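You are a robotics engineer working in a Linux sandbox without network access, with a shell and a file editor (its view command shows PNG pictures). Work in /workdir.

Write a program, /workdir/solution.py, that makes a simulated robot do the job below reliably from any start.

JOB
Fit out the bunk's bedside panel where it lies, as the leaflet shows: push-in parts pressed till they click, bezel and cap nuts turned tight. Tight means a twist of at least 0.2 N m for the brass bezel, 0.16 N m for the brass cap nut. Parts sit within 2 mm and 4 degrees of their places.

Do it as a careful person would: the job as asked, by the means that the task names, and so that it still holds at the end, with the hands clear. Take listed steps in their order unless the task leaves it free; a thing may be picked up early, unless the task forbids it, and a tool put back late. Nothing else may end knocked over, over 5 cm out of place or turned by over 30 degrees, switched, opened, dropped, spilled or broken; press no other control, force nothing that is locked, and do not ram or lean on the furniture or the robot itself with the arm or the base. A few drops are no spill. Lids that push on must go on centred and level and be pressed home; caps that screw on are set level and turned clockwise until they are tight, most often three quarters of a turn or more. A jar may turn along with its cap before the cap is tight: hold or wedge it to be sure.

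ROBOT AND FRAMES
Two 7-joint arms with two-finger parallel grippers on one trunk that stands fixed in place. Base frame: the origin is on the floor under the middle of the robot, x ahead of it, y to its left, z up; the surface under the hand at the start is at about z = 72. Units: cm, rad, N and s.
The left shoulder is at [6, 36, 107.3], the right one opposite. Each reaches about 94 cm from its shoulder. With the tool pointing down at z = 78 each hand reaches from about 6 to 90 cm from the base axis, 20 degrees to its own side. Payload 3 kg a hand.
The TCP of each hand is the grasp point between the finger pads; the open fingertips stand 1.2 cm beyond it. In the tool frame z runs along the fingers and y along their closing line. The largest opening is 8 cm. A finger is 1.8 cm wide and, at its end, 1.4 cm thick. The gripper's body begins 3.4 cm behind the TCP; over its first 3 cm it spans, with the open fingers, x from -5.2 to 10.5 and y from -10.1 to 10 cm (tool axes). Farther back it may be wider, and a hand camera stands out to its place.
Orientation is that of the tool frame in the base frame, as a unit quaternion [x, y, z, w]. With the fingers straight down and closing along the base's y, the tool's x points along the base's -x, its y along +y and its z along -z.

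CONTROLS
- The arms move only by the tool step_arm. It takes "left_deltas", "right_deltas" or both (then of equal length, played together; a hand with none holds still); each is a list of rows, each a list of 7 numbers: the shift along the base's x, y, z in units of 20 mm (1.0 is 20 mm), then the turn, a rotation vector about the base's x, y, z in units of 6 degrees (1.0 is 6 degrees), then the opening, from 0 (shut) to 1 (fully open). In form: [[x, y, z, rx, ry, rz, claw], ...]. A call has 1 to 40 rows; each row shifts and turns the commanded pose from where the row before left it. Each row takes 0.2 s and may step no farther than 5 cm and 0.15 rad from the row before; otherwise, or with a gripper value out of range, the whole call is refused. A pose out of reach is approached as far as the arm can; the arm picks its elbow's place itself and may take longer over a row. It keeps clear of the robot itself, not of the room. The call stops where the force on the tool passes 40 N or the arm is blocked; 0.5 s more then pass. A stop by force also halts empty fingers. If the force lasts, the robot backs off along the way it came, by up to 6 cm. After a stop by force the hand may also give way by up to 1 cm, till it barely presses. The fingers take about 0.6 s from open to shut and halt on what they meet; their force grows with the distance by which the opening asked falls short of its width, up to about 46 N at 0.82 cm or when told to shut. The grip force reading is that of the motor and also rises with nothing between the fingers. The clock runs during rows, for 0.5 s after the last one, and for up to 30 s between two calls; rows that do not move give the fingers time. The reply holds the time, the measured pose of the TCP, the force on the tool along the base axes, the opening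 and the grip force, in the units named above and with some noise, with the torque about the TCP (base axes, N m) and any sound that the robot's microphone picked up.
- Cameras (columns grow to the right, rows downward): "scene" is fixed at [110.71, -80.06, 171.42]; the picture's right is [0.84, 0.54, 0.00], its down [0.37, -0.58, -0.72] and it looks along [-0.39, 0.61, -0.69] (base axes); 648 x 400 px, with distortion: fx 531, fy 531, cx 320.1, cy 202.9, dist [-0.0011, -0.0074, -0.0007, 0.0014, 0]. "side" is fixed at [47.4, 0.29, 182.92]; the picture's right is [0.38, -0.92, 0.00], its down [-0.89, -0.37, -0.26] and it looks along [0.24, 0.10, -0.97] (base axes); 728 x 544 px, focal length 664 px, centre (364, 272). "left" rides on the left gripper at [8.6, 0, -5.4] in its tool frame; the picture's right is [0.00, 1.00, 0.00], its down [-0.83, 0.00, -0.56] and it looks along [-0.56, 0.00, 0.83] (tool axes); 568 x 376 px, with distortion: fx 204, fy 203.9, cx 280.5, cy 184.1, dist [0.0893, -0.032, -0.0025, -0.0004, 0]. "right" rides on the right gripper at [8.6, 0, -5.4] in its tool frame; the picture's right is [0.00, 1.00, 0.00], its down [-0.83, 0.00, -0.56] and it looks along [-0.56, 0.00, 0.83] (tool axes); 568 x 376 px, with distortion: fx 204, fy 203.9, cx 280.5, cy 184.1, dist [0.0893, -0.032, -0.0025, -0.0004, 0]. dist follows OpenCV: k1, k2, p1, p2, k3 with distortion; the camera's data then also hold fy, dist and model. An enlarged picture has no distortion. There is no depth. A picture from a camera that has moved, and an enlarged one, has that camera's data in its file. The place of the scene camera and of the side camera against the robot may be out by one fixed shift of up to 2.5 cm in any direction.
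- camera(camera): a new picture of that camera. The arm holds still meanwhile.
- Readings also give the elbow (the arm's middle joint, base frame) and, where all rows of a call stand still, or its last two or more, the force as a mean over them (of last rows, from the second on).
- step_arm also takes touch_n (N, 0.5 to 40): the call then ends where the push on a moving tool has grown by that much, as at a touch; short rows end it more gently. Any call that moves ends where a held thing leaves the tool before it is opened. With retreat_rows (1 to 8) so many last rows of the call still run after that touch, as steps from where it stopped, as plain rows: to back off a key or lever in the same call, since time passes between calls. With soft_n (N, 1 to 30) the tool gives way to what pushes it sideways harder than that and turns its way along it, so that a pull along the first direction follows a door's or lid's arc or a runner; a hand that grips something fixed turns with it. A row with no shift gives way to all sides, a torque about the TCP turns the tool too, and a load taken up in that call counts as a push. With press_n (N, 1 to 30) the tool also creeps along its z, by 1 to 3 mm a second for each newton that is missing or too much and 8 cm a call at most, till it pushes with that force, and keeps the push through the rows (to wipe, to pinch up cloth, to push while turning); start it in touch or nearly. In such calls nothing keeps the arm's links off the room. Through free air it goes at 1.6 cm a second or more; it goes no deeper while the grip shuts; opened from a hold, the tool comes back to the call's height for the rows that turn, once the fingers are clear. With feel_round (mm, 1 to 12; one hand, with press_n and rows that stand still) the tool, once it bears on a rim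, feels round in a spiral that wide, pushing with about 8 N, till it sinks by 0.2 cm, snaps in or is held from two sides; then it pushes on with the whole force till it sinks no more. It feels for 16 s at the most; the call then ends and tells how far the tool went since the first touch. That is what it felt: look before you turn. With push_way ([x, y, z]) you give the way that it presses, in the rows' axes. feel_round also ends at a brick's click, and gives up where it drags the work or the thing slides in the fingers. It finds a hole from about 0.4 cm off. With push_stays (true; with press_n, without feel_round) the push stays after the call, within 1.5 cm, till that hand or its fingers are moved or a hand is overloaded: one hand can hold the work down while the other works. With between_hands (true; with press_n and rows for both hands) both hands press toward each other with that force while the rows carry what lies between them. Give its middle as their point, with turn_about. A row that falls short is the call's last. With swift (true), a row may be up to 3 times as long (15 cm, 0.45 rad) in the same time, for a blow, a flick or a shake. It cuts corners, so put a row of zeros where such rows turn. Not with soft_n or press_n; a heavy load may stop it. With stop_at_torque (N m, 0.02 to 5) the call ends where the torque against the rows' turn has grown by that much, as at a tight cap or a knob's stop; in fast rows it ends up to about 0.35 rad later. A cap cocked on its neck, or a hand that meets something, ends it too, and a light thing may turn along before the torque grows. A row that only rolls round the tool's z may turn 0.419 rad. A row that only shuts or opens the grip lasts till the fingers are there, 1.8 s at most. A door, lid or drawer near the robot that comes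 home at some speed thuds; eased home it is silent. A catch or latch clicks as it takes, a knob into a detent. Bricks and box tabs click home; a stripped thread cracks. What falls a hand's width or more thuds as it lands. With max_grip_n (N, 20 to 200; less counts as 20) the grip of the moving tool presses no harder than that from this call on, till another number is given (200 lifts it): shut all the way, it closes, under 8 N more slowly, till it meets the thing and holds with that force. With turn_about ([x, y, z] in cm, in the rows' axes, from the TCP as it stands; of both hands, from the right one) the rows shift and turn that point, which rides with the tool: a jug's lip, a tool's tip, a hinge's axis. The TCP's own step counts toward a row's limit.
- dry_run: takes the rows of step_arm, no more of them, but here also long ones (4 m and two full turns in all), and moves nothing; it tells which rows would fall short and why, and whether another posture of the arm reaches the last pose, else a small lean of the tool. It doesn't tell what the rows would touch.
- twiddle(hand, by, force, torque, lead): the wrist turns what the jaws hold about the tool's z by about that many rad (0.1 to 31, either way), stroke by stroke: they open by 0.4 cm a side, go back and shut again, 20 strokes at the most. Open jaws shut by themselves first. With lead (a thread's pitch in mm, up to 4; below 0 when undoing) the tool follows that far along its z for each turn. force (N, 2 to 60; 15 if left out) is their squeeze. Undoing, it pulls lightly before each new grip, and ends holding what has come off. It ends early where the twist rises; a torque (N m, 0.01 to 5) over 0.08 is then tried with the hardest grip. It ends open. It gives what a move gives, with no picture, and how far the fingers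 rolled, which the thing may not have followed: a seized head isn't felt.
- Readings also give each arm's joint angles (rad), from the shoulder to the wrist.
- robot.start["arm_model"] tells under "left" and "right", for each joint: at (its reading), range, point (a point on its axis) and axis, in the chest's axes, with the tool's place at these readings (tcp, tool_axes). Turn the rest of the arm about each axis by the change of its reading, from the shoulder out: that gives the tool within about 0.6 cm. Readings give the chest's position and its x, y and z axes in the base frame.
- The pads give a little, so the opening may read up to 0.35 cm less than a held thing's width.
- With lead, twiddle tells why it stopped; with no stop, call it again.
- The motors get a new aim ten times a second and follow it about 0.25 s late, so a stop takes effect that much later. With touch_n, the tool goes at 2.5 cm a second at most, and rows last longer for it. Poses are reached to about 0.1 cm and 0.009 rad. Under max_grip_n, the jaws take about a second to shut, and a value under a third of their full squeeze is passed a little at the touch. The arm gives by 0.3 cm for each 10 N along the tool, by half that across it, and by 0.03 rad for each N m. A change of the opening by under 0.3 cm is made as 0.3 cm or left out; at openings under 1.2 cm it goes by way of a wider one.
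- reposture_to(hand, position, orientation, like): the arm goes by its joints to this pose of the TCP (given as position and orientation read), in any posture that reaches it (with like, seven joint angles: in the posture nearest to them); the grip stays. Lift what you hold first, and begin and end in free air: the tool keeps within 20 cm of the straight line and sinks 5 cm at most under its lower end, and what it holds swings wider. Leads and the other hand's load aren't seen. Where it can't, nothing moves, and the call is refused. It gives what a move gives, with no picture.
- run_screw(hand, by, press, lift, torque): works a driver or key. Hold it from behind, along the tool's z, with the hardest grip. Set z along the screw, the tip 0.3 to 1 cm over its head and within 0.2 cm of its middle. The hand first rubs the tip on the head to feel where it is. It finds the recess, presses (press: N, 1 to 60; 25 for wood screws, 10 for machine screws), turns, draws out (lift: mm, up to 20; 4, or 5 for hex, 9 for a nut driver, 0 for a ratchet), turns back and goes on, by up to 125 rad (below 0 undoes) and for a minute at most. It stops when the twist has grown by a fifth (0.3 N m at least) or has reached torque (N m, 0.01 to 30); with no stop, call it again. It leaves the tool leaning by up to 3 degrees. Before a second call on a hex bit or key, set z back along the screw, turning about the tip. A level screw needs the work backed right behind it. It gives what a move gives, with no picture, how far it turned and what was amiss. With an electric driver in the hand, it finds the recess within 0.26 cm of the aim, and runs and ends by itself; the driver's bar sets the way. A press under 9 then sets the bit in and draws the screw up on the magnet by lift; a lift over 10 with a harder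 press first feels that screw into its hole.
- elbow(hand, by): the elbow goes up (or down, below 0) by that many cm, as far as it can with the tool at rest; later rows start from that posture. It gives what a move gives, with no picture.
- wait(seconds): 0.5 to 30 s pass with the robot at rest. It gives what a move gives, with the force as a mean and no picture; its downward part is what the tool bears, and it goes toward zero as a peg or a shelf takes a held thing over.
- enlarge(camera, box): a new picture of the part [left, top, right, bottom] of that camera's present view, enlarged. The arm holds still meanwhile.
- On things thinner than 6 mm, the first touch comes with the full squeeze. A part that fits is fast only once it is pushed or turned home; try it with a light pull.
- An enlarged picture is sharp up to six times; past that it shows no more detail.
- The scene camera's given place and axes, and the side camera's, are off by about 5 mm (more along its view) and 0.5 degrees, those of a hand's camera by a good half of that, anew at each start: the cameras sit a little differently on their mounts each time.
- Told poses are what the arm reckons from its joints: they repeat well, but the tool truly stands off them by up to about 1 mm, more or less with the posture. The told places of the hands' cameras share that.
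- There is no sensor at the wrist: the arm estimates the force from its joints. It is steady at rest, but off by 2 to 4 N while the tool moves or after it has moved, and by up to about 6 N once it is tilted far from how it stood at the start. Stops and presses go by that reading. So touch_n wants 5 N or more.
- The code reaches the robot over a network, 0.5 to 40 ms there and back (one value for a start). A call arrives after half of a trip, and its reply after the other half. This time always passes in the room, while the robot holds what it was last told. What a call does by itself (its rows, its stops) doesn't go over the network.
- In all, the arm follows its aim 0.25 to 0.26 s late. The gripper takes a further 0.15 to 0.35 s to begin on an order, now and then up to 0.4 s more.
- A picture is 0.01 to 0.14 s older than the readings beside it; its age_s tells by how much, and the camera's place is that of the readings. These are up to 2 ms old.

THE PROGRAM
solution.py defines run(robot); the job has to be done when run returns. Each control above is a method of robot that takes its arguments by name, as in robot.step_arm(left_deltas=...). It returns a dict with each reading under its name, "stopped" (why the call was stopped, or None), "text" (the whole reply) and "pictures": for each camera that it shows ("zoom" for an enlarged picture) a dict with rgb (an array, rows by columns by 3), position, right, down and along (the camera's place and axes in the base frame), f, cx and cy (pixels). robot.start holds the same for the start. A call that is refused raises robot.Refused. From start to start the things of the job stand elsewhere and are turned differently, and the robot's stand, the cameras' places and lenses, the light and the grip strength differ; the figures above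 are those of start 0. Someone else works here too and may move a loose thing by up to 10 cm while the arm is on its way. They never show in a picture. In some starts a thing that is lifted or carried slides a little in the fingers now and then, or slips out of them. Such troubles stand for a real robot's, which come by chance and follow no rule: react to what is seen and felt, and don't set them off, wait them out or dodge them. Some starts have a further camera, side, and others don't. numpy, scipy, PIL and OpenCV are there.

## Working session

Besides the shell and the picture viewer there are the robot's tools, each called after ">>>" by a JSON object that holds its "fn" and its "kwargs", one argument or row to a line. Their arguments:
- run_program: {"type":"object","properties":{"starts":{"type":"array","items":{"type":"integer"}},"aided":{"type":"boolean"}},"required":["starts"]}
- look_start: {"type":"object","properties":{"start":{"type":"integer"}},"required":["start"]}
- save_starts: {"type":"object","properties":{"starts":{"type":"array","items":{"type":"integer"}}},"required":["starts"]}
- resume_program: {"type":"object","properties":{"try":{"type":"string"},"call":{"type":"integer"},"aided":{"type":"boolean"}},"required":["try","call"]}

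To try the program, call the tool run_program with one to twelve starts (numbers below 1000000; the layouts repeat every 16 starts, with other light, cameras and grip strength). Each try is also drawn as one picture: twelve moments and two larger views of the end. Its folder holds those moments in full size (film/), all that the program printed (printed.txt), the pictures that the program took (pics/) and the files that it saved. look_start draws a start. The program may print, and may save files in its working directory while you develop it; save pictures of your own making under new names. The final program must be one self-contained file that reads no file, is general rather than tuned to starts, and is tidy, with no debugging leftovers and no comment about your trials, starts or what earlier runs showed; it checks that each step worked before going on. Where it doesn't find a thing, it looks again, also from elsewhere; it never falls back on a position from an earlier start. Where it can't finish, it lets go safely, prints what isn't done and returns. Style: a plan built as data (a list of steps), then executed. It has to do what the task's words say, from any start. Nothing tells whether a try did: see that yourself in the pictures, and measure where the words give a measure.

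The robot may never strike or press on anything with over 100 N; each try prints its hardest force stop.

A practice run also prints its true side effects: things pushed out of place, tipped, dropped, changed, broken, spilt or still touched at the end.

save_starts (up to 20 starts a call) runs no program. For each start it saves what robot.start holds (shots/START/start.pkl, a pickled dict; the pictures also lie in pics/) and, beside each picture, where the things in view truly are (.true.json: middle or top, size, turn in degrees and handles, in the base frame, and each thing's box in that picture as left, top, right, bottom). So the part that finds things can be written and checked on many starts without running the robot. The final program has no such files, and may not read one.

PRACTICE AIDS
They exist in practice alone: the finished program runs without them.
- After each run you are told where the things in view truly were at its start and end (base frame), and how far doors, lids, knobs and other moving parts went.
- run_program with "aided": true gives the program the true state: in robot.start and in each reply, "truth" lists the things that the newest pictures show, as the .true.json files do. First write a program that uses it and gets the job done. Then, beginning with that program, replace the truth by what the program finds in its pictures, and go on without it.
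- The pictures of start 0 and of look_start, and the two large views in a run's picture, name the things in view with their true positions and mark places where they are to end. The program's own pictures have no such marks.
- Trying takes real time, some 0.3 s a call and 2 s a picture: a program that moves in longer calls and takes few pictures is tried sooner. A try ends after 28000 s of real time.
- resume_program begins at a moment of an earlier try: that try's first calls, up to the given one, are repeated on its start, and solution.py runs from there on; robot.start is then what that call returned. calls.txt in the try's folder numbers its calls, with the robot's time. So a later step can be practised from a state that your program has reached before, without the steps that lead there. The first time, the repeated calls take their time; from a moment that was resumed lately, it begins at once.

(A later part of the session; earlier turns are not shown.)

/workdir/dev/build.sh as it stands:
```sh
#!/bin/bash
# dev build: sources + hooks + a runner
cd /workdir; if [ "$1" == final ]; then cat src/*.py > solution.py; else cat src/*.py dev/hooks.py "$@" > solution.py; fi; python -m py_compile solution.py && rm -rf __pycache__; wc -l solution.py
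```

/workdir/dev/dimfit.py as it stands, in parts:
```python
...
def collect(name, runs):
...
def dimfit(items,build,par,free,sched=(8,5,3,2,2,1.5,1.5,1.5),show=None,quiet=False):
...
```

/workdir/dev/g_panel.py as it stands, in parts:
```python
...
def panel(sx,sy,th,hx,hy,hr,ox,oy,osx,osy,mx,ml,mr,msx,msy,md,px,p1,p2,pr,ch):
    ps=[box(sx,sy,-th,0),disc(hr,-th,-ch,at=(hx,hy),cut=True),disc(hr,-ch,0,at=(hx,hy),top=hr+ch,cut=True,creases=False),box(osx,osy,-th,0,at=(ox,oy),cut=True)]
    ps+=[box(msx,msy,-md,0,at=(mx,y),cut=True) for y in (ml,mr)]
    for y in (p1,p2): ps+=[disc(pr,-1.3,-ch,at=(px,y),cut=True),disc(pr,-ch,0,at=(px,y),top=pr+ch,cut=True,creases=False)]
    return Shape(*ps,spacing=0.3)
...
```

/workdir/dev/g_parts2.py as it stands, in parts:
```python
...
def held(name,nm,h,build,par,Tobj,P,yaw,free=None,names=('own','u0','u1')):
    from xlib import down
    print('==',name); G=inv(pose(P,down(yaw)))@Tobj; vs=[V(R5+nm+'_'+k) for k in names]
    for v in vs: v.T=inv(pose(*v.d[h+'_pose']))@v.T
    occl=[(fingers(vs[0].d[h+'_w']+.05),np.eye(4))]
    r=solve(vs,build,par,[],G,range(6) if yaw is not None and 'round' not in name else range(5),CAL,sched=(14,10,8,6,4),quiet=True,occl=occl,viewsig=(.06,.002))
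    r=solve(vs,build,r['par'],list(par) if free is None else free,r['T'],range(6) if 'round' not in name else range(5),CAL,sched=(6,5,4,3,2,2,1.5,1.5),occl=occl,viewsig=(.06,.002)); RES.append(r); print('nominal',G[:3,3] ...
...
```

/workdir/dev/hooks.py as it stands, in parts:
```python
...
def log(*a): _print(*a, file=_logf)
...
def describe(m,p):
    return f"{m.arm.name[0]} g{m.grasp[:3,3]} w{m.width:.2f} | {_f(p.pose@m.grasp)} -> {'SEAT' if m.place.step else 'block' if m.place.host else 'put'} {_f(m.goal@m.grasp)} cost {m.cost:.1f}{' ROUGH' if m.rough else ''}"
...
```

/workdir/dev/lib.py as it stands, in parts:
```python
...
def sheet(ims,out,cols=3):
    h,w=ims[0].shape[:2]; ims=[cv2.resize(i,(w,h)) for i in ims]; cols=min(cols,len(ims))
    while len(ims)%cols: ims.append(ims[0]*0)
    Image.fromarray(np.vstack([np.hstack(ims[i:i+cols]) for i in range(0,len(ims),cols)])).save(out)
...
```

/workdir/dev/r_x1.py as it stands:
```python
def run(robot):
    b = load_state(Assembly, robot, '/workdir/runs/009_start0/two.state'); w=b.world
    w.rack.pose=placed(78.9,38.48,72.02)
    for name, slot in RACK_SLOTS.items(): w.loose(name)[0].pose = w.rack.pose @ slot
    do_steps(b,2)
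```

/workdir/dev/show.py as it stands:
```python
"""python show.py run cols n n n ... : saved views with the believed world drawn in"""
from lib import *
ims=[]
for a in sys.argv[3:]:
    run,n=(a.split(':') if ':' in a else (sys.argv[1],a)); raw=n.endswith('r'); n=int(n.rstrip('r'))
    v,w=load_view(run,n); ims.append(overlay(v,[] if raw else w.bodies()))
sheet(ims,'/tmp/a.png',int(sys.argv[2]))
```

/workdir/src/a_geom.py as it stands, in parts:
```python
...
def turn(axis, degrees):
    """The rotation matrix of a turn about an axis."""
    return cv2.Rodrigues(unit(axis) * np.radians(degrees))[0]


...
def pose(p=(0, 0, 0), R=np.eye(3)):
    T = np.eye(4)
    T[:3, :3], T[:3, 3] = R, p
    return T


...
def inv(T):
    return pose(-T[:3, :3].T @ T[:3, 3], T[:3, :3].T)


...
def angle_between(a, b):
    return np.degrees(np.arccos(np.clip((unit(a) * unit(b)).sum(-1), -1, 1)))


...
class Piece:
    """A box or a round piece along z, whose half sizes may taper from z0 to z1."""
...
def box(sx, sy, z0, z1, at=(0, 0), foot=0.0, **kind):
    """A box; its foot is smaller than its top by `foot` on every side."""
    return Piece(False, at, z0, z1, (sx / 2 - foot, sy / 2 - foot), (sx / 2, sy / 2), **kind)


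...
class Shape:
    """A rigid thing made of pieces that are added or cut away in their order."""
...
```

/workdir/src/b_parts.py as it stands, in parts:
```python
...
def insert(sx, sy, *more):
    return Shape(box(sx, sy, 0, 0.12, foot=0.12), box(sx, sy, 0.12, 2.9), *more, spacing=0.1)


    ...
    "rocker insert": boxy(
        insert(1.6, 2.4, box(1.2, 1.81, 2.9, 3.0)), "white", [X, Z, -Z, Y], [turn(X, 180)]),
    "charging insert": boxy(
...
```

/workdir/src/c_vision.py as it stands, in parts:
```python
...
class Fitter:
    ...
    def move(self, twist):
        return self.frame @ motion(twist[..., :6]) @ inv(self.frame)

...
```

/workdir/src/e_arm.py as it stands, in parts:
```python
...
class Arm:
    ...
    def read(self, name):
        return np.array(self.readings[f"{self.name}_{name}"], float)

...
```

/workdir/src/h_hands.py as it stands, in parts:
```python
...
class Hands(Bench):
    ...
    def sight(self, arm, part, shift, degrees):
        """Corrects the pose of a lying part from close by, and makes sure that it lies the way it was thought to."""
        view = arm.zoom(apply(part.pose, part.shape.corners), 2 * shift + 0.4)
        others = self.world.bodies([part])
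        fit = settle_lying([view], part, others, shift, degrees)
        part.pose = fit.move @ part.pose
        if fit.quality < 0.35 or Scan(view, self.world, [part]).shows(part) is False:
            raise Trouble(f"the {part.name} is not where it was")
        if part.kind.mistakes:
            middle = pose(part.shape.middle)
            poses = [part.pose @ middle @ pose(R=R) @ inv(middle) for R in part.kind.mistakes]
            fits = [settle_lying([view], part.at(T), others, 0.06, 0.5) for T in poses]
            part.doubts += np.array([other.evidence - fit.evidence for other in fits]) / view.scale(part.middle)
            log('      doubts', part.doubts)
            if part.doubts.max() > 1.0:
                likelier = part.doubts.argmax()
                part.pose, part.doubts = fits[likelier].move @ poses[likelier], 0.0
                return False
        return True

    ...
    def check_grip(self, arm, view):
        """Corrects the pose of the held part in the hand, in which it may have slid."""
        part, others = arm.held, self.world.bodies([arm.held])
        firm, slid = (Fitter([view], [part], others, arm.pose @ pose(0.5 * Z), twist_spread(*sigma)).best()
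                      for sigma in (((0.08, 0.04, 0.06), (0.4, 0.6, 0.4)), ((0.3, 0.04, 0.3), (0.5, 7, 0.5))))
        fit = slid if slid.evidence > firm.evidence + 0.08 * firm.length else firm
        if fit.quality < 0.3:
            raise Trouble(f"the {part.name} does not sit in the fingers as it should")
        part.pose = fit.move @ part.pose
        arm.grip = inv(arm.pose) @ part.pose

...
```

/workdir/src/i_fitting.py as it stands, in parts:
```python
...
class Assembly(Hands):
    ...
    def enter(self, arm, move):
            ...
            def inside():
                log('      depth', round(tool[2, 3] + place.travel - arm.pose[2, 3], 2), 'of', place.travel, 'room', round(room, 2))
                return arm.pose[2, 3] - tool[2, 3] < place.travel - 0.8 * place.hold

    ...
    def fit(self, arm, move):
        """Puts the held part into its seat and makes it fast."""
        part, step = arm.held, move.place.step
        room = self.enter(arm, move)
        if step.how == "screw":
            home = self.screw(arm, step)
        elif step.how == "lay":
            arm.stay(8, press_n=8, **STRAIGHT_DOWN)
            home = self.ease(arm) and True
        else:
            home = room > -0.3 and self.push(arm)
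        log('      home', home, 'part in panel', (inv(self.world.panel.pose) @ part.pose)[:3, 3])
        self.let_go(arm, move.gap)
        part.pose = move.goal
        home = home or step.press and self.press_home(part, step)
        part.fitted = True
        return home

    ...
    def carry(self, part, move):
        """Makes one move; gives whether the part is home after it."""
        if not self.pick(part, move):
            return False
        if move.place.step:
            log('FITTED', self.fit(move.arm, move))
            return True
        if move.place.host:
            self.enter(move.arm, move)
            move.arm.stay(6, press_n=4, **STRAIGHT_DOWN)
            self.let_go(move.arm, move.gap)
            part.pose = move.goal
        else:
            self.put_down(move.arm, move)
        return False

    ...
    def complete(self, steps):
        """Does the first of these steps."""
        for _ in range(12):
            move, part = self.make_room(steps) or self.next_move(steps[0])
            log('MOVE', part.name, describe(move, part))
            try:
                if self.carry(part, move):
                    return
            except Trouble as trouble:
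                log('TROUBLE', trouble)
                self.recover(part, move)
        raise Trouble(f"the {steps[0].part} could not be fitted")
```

View /tmp/a.png

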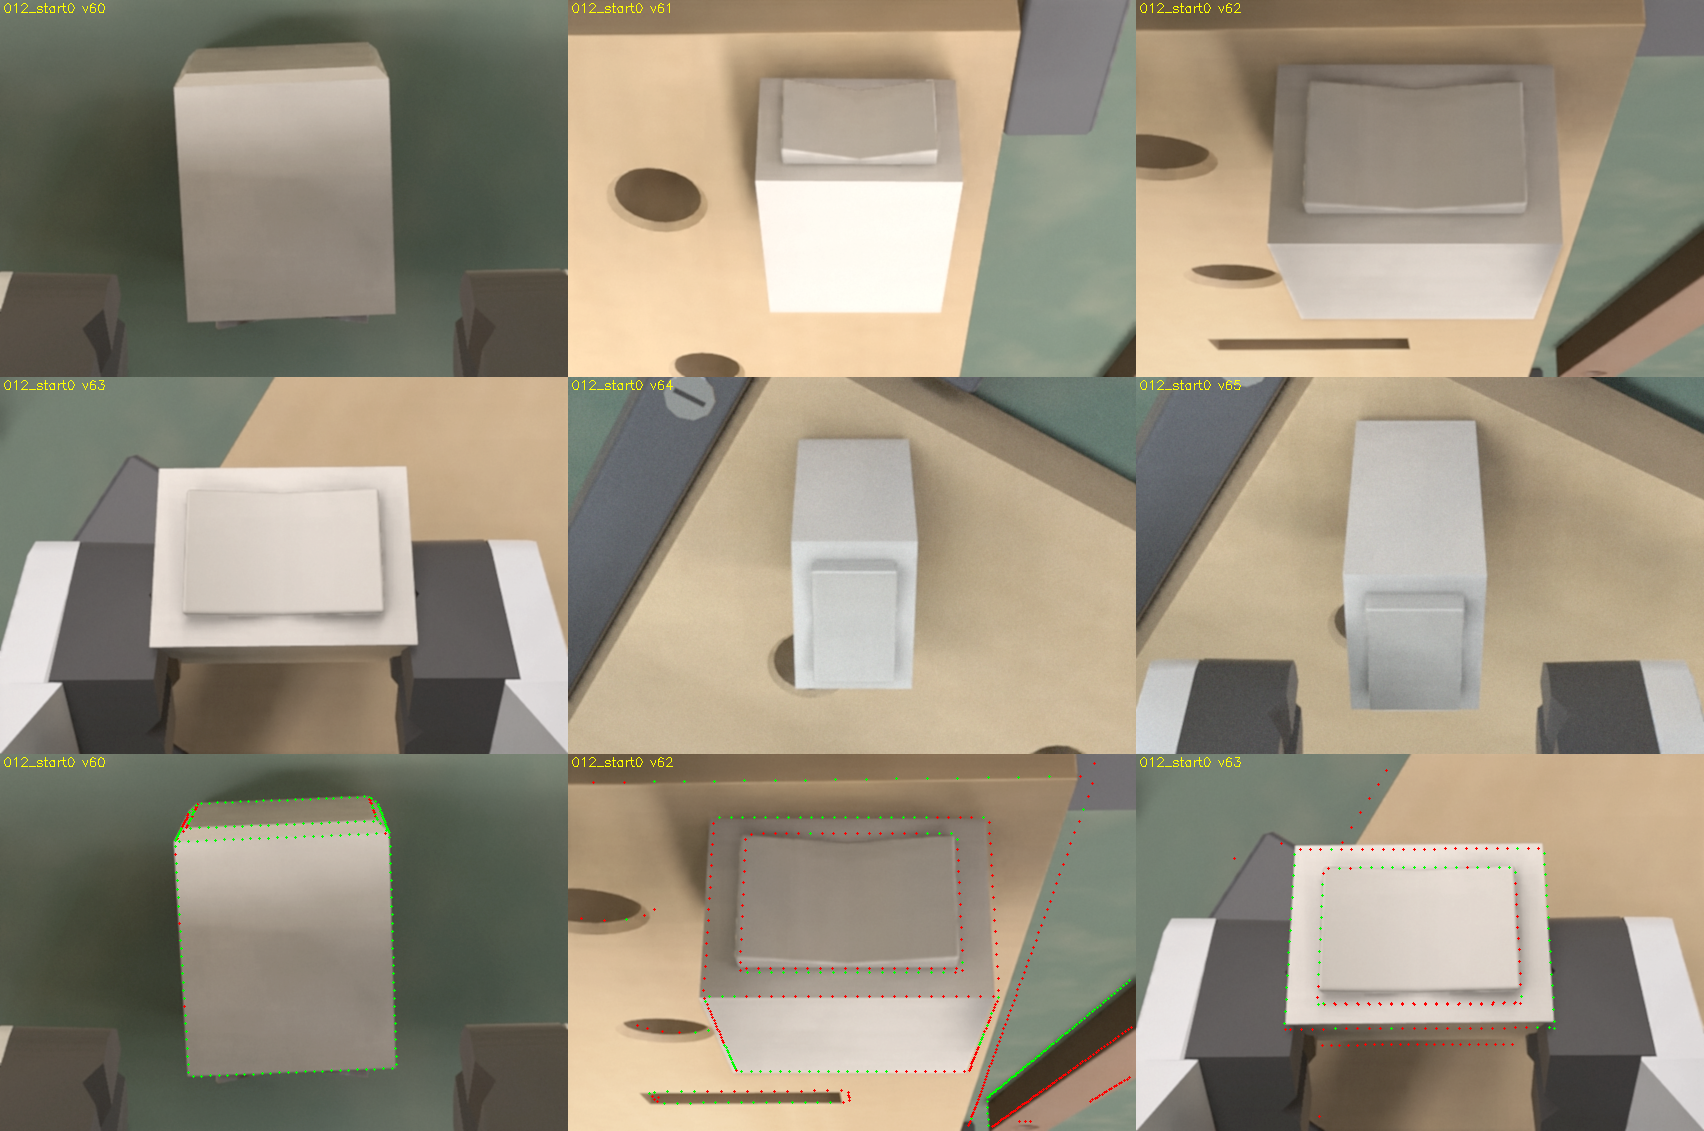

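```bash
cd /workdir/dev; cat dimfit.py d1.py; python show.py 012_start0 3 72 73r 74r 75r 76r 77r; grep -n "identify" ../runs/012_start0/log.txt | cut -c1-200 | head -50
```

```text
"""fit dimensions of a part to the saved views in which it was fitted"""
from lib import *
import re
def collect(name, runs):
    out=[]
    for run in runs:
        for f in sorted(glob.glob(f'/workdir/runs/{run}*/log.txt')):
            for m in re.finditer(r"fit \['%s'\] views\[(\d+)\] shift\[(.*?)\] turn\[(.*?)\]"%name, open(f).read()):
                v,w=load_view(f.split('/')[-2],int(m.group(1)))
                ps=[p for p in w.parts if p.name==name and p.pose is not None]
                if not ps or any(o[0].name==v.name for o in out): continue
                p=min(ps,key=lambda p:norm(v.project(p.middle)-v.size/2))
                tw=np.r_[np.fromstring(m.group(2),sep=' '),np.radians(np.fromstring(m.group(3),sep=' '))]
                held=p is v.held
                T=p.pose if held else shifted(p.pose,tw[:3]*[1,1,0])
                out.append((v,T,w.bodies([p]),held))
    return out
def dimfit(items,build,par,free,sched=(8,5,3,2,2,1.5,1.5,1.5),show=None,quiet=False):
    par=dict(par); Ts=[T.copy() for _,T,_,_ in items]; tws=np.zeros((len(items),6)); nf=len(free); p0=dict(par)
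    for blur in sched:
        sh=build(**par); sh2=[build(**{**par,k:par[k]+1e-4}) for k in free]
        H=np.eye(nf)/0.2**2; b=np.array([(p0[k]-par[k])/0.2**2 for k in free]); per=[]
        for i,(v,T0,others,held) in enumerate(items):
            fr=pose(apply(T0,sh.middle)); mv=lambda t:fr@motion(t)@inv(fr)@T0
            T=mv(tws[i]); eye=apply(inv(T),v.eye); P,D=sh.outline(eye); W=apply(T,P)
            seen=v.sees(W,[Body('',sh,'',T),*others]); uv=v.project(W); st=v.project(W+0.01*sh.spacing*D@T[:3,:3].T)-uv
            n=unit(st[:,::-1]*[-1,1]); px=100*norm(st); off,cl=v.seek(uv,n,blur)
            w=seen*cl*np.minimum(px/(3*blur),1)/(1+(off/(0.7*blur))**2)**2/blur**2
            Jp=np.array([((v.project(apply(mv(tws[i]+1e-4*e),P))-uv)*n).sum(1)/1e-4 for e in np.eye(6)])
            Jd=np.zeros((nf,len(P)))
            for j,s2 in enumerate(sh2):
                P2=s2.outline(eye)[0]
                if len(P2)==len(P) and np.abs(P2-P).max()<0.01: Jd[j]=((v.project(apply(T,P2))-uv)*n).sum(1)/1e-4
            sg=twist_spread(0.15,1.0) if held else twist_spread((0.3,0.3,0.07),(0.15,0.15,2))
            A=Jp*w@Jp.T+np.diag(sg**-2); B=Jp*w@Jd.T; c=Jp@(w*off)-tws[i]/sg**2; Ai=np.linalg.inv(A)
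            H+=Jd*w@Jd.T-B.T@Ai@B; b+=Jd@(w*off)-B.T@Ai@c; per.append((Ai,B,c,mv))
        d=np.linalg.solve(H,b)
        for j,k in enumerate(free): par[k]+=d[j]
        for i,(Ai,B,c,mv) in enumerate(per): tws[i]+=Ai@(c-B@d)
    C=np.sqrt(np.diag(np.linalg.inv(H)))
    print(' '.join(f'{k}={par[k]:.3f}'+(f'({C[j]:.2f})' if C[j]>0.008 else '') for j,k in enumerate(free)), '| views',len(items),'dz',np.round([t[2] for t,it in zip(tws,items) if not it[3]],2))
    sh=build(**par); ims=[]
    for i,(v,T0,others,held) in enumerate(items):
        fr=pose(apply(T0,sh.middle)); ims.append(overlay(v,[Body('',sh,'',fr@motion(tws[i])@inv(fr)@T0)],others))
    return ims
from dimfit import *
R=['009','010','011']; ims=[]
ins=lambda sx,sy,top,c,f,*more: Shape(box(sx,sy,0,c,foot=f),box(sx,sy,c,top),*more,spacing=0.1)
it=collect('dimmer insert',R)
a=dimfit(it,lambda s,top,r,h,t,r2:ins(s,s,top,.12,.12,disc(r,top,t),disc(r,t,h,top=r2)),dict(s=2.36,top=2.9,r=.3,h=3.9,t=3.8,r2=.22),['s','top','r','h','t','r2'],sched=(4,3,2,2,1.5,1.5)); ims+=[a[4]]
it=collect('opal lens',R)
a=dimfit(it,lambda r,z0,h:Shape(disc(r,z0,h)),dict(r=2.29,z0=0,h=1.11),['r','z0','h']); ims+=[a[1]]
it=collect('light can',R)
a=dimfit(it,lambda r,c,f,z1,z2,r2,h,ri,zi:Shape(disc(r-f,0,c,top=r),disc(r,c,z1),disc(2.85,z1,z2),disc(r2,z2,h),disc(ri,zi,h,cut=True)),dict(r=2.3,c=.12,f=.12,z1=2.4,z2=2.7,r2=2.33,h=3.8,ri=2.05,zi=2.0),['r','z1','z2','r2','h','ri','zi']); ims+=[a[1],a[3]]
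it=collect('lamp module',R)
a=dimfit(it,lambda c,f,z1,h,r1,r2,r3:Shape(disc(2-f,0,c,top=2),disc(2.0,c,z1),disc(2.0,z1,h,top=r1),disc(r2,h-.03,h,cut=True),disc(r3,h-.06,h-.03,cut=True)),dict(c=.12,f=.12,z1=2.65,h=2.8,r1=1.88,r2=1.61,r3=.69),['c','f','z1','h','r1','r2','r3']); ims+=[a[1],a[3]]
it=collect('dimmer knob',R)
a=dimfit(it,lambda r,z0,z1,h,r1:Shape(disc(r,z0,z1),disc(r,z1,h,top=r1),spacing=.1),dict(r=1.1,z0=0,z1=1.45,h=1.58,r1=.99),['r','z0','z1','h','r1']); ims+=[a[1]]
it=collect('brass bezel',R)
a=dimfit(it,lambda r,z0,z1,h,r1,ri,zl:Shape(disc(r,z0,z1),disc(r,z1,h,top=r1),disc(2.45,z0,zl,cut=True),disc(ri,zl,h,cut=True)),dict(r=2.9,z0=0,z1=2.65,h=2.97,r1=2.71,ri=1.9,zl=2.67),['r','z0','z1','h','r1','ri','zl']); ims+=[a[1]]
it=collect('switch cover',R)
def cover(z0,h,d,room,x0,x1,x2):
    return Shape(box(11.6,5.2,z0,h),box(10.75,4.55,z0,h-d,cut=True),*[box(a+room,b+room,h-d,h,(x,0),cut=True) for x,(_,a,b) in zip((x0,x1,x2),POCKETS)])
a=dimfit(it,cover,dict(z0=0,h=1.15,d=.36,room=.2,x0=-3,x1=-.2,x2=2.9),['z0','h','d','room','x0','x1','x2']); ims+=[a[1]]
it=collect('mounting frame',R)
def frame(z1,h,d,room,x0,x1,x2,a,b,c):
    return Shape(box(a,b,0,c,foot=c),box(a,b,c,z1),box(10.6,4.4,z1,h),*[box(p+room,q+room,h-d,h,(x,0),cut=True) for x,(_,p,q) in zip((x0,x1,x2),POCKETS)])
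a=dimfit(it,frame,dict(z1=2.65,h=3.4,d=2.0,room=.05,x0=-3,x1=-.2,x2=2.9,a=9.3,b=3.5,c=.18),['z1','h','d','room','x0','x1','x2','a','b','c']); ims+=[a[0],a[1],a[3]]
sheet(ims,'/tmp/a.png',3)
140:      identify white 13 at[57.52 33.8  74.88]: lamp module [58.01 33.1  74.03] up[ 1. -0. -0.] x-122 z-122 score5.7 cover0.25 q0.31 sight0.96 good=False 1.8s
147:      identify white 1 at[63.01 25.37 74.24]: lamp module [62.4  23.58 73.46] up[0. 0. 1.] x0 z-111 score1.8 cover0.13 q0.32 sight0.34 good=False 1.2s
155:      identify white 1 at[60.99 69.41 72.03]: None 0.2s
161:      identify white 1 at[77.78 33.59 80.13]: lamp module [80.53 30.34 74.03] up[ 1. -0. -0.] x-90 z-90 score1.0 cover0.08 q0.33 sight0.58 good=False 1.4s
167:      identify white 6 at[59.33 -6.26 72.46]: rocker insert [ 60.39 -11.22  73.51] up[ 0. -0. -1.] x-0 z74 score4.5 cover0.18 q0.53 sight0.62 good=False 1.7s
169:      identify white 1 at[51.9  -8.72 72.03]: None 0.2s
171:      identify white 5 at[ 55.95 -33.91  72.03]: lamp module [ 56.5  -35.24  74.03] up[ 1. -0.  0.] x-143 z37 score-0.2 cover0.30 q0.11 sight0.99 good=False 1.5s
174:      identify white 1 at[ 63.   -12.33  74.23]: rocker insert [ 62.31 -11.2   73.25] up[-0.  1. -0.] x90 z0 score2.3 cover-0.13 q0.72 sight0.31 good=False 1.4s
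176:      identify white 7 at[ 52.34 -32.56  72.03]: lamp module [ 54.07 -33.38  74.03] up[1. 0. 0.] x-2 z178 score0.6 cover0.29 q0.11 sight0.99 good=False 1.4s
178:      identify white 3 at[ 61.48 -25.76  72.03]: lamp module [ 61.01 -27.65  74.03] up[ 1. -0.  0.] x-86 z90 score-5.1 cover0.16 q0.04 sight0.99 good=False 1.3s
180:      identify white 1 at[ 61.71 -30.94  72.03]: lamp module [ 61.41 -32.8   74.03] up[ 1. -0. -0.] x2 z2 score3.7 cover0.10 q0.39 sight0.99 good=False 1.3s
182:      identify white 4 at[ 57.46 -46.4   72.03]: lamp module [ 58.01 -46.63  74.03] up[ 1.  0. -0.] x-120 z-120 score-2.0 cover0.26 q0.01 sight0.90 good=False 1.3s
185:      identify white 3 at[ 57.44 -46.36  72.03]: lamp module [ 57.83 -46.02  74.03] up[ 1.  0. -0.] x165 z165 score-4.7 cover0.20 q0.01 sight0.99 good=False 1.3s
190:      identify white 9 at[56.9  33.92 74.99]: lamp module [57.84 34.4  74.03] up[ 1. -0. -0.] x134 z134 score4.4 cover0.21 q0.30 sight0.94 good=False 1.3s
195:      identify white 2 at[77.84 43.39 79.98]: None 0.2s
198:      identify white 1 at[ 78.44 -23.09  73.83]: opal lens [ 78.6  -20.84  74.46] up[-0. -0.  1.] x-0 z88 score1.3 cover0.13 q0.18 sight1.00 good=False 1.9s
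201:      identify white 1 at[ 86.1  -23.31  73.46]: None 0.2s
204:      identify white 1 at[ 84.83 -29.36  73.63]: lamp module [ 83.45 -30.08  74.04] up[1. 0. 0.] x-41 z140 score-5.6 cover-0.02 q0.17 sight0.39 good=False 0.4s
207:      identify white 1 at[77.77 33.37 80.11]: lamp module [80.53 36.88 74.03] up[ 1. -0.  0.] x-89 z91 score-0.3 cover0.05 q0.27 sight0.57 good=False 1.1s
209:      identify white 6 at[60.22 23.76 74.19]: lamp module [61.54 24.29 74.03] up[1. 0. 0.] x-94 z86 score5.7 cover0.27 q0.38 sight0.92 good=False 1.4s
211:      identify white 1 at[ 78.43 -23.08  73.83]: opal lens [ 79.06 -23.24  74.48] up[-0. -0.  1.] x0 z23 score2.4 cover0.17 q0.20 sight0.64 good=False 1.8s
217:      identify white 8 at[55.13  6.31 72.05]: None 0.6s
219:      identify white 11 at[ 60.68 -11.09  74.04]: rocker insert [ 60.33 -10.19  73.23] up[0. 1. 0.] x-180 z90 score6.2 cover0.36 q0.72 sight0.70 good=True 1.8s
```

View /tmp/a.png

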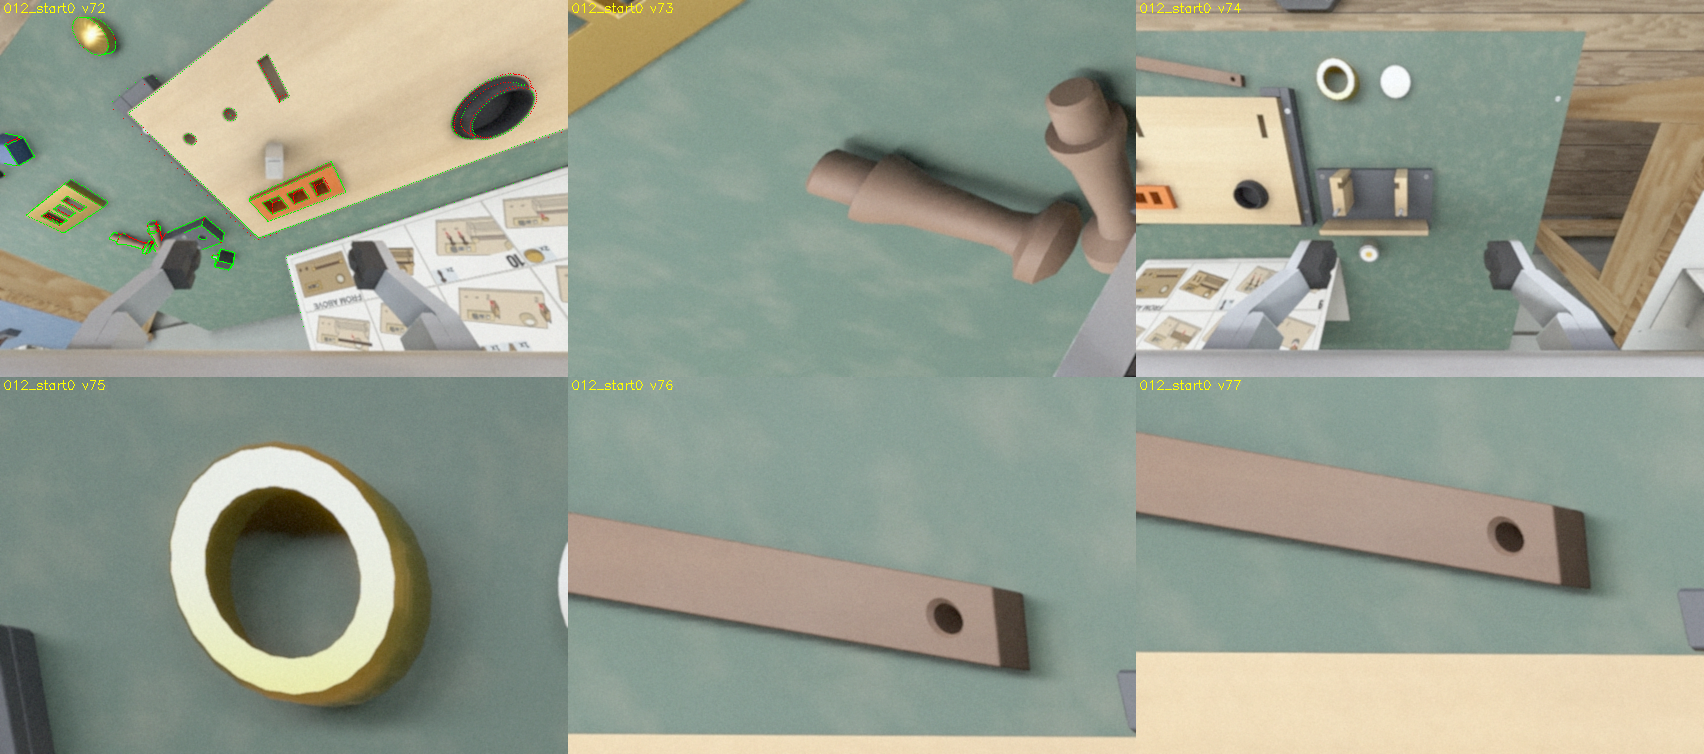

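```bash
cd /workdir/dev; cat > d2.py <<'E'
from dimfit import *
it=[i for i in collect('rocker insert',['012']) if int(i[0].name.split()[1][1:]) in (59,60,61,62,63,64,65,66)]
it=[(v,(v.held.pose if h else T),o,h) for v,T,o,h in it]
def b(sx,sy,top,px,py,h,lo): return Shape(box(sx,sy,0,.12,foot=.12),box(sx,sy,.12,top),box(px,py,top,h),Piece(False,(0,0),lo,h,(px/2,0.0),(px/2,py/2),cut=True),spacing=.1)
a=dimfit(it,b,dict(sx=1.6,sy=2.4,top=2.9,px=1.2,py=1.81,h=3.12,lo=2.96),['sx','sy','top','px','py','h','lo'],sched=(5,4,3,2,2,1.5,1.5))
sheet(a[2:],'/tmp/a.png',3)
E
python d2.py
```

```text
sx=1.607 sy=2.408 top=2.907 px=1.164 py=1.802 h=3.135(0.01) lo=2.966(0.01) | views 8 dz [ 0.03 -0.02  0.02  0.    0.02 -0.05]
```

View /tmp/a.png

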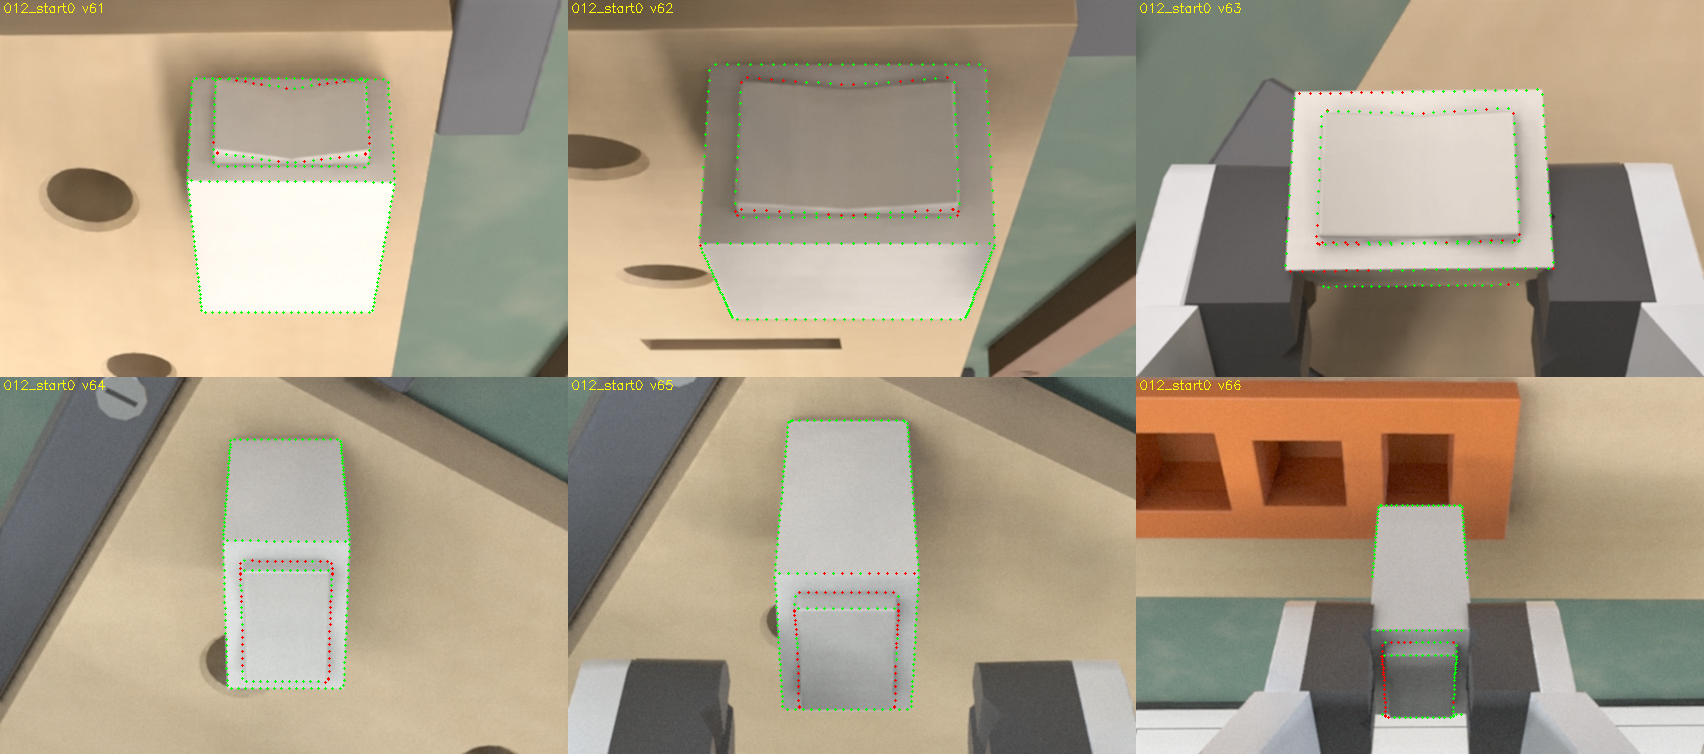

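```bash
cd /workdir; python - <<'E'
import re
def sub(f,a,b,n=1):
    s=open(f).read(); assert s.count(a)>=1,(f,a); open(f,'w').write(s.replace(a,b) if n==0 else s.replace(a,b,n))
sub('src/b_parts.py','''        insert(1.6, 2.4, box(1.2, 1.81, 2.9, 3.0)), "white", [X, Z, -Z, Y], [turn(X, 180)]),''',
'''        insert(1.6, 2.4, box(1.17, 1.8, 2.9, 3.13), Piece(False, (0, 0), 2.96, 3.13, (0.585, 0), (0.585, 0.9), cut=True)),
        "white", [X, Z, -Z, Y], [turn(X, 180)]),''')
sub('src/h_hands.py',"            log('      doubts', part.doubts)\n","")
sub('src/h_hands.py',"0.08 * firm.length","0.15 * firm.length")
sub('src/i_fitting.py',"                log('      depth', round(tool[2, 3] + place.travel - arm.pose[2, 3], 2), 'of', place.travel, 'room', round(room, 2))\n","")
sub('src/i_fitting.py',"        log('      home', home, 'part in panel', (inv(self.world.panel.pose) @ part.pose)[:3, 3])\n","")
sub('src/i_fitting.py',"            log('FITTED', self.fit(move.arm, move))\n","            self.fit(move.arm, move)\n")
sub('src/i_fitting.py',"            log('MOVE', part.name, describe(move, part))\n","")
sub('src/i_fitting.py',"""            except Trouble as trouble:
                log('TROUBLE', trouble)
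""","""            except Trouble:
""")
E
cat >> dev/hooks.py <<'E'
def _wrap(cls, name, before=None, after=None):
    f = getattr(cls, name)
    def g(self, *a, **k):
        if before: before(self, *a, **k)
        try: r = f(self, *a, **k)
        except Trouble as t:
            if not getattr(t, 'seen', False): log('TROUBLE in', name, ':', t); t.seen = True
            raise
        if after: after(self, r, *a, **k)
        return r
    setattr(cls, name, g)
def _inpanel(self, part):
    T = inv(self.world.panel.pose) @ part.pose
    return f"{T[:3,3]} tilt{angle_between(T[:3,2],Z):.1f}"
_wrap(Assembly, 'carry', before=lambda s, part, move: log('MOVE', part.name, describe(move, part)))
_wrap(Assembly, 'sight', after=lambda s, r, arm, part, *a: part.kind.mistakes and log('      doubts', part.doubts))
_wrap(Assembly, 'enter', after=lambda s, r, arm, move: log('      entered', _inpanel(s, arm.held), 'room', r))
_wrap(Assembly, 'let_go', before=lambda s, arm, gap: log('      let go at', _inpanel(s, arm.held)))
_wrap(Assembly, 'fit', after=lambda s, r, *a: log('FITTED', r))
_wrap(Assembly, 'recover', before=lambda s, *a: log('RECOVER'))
E
dev/build.sh dev/r_x1.py
```

```text
1928 solution.py
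```

>>> {"fn": "resume_program", "kwargs": {
  "try": "009_start0",
  "call": 123
}}

```text
start 0: the program ran to its end; ended at 1456 s after 570 calls; force stops 1, the hardest at 40 N; side effects: none; picture: runs/013_start0/film.png
truly, at the start (base frame, cm): opal lens middle [58.6, 42.6, 72.6], turned -104.0 degrees; ledge board middle [83.4, 38.5, 74.9], turned -90.0 degrees; book bar middle [56.7, 7.1, 72.5], turned 81.0 degrees; light can middle [67.7, 53.1, 73.9], turned -85.0 degrees; lamp module middle [90.2, 36.6, 73.4], turned 118.0 degrees; brass bezel middle [58.5, 33.9, 73.5], turned -46.0 degrees; mounting frame middle [63.4, -19.8, 73.7], turned 95.0 degrees; rocker insert middle [88.7, -9.1, 72.8], turned 8.0 degrees; charging insert middle [56.7, -28.8, 73.0], turned 135.0 degrees; dimmer insert middle [87.4, -22.7, 73.2], turned 33.0 degrees; switch cover middle [65.4, -34.6, 72.6], turned -88.0 degrees; dimmer knob middle [56.8, -36.3, 72.8], turned 116.0 degrees; left ledge bracket middle [75.9, 43.5, 76.7], turned -90.0 degrees; brass cap nut middle [85.6, -29.9, 72.9], turned 103.0 degrees; right ledge bracket middle [75.9, 33.5, 76.7], turned -90.0 degrees; brass cap nut middle [55.3, -9.9, 72.9], turned 173.0 degrees
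truly, at the end (base frame, cm): opal lens middle [77.0, 17.0, 77.4], turned 53.0 degrees; ledge board middle [63.2, 11.4, 77.6], turned -90.0 degrees; book bar middle [67.3, 11.5, 80.6], turned 90.0 degrees; light can middle [77.0, 17.0, 74.6], turned 99.0 degrees; lamp module middle [77.0, 17.0, 76.1], turned -25.0 degrees; brass bezel middle [77.0, 17.0, 76.9], turned 129.0 degrees; mounting frame middle [77.4, -2.5, 74.2], turned -90.0 degrees; rocker insert middle [77.4, 0.5, 75.4], turned -90.0 degrees; charging insert middle [77.4, -2.3, 75.4], turned -90.0 degrees; dimmer insert middle [77.4, -5.4, 75.9], turned -90.0 degrees; switch cover middle [77.4, -2.5, 75.7], turned -90.0 degrees; dimmer knob middle [77.4, -5.4, 77.6], turned 178.0 degrees; left ledge bracket middle [65.3, 21.6, 78.0], turned -91.0 degrees; brass cap nut middle [67.2, 1.6, 82.0], turned 109.0 degrees; right ledge bracket middle [65.2, 1.6, 78.0], turned -90.0 degrees; brass cap nut middle [67.3, 21.5, 82.0], turned -162.0 degrees
```

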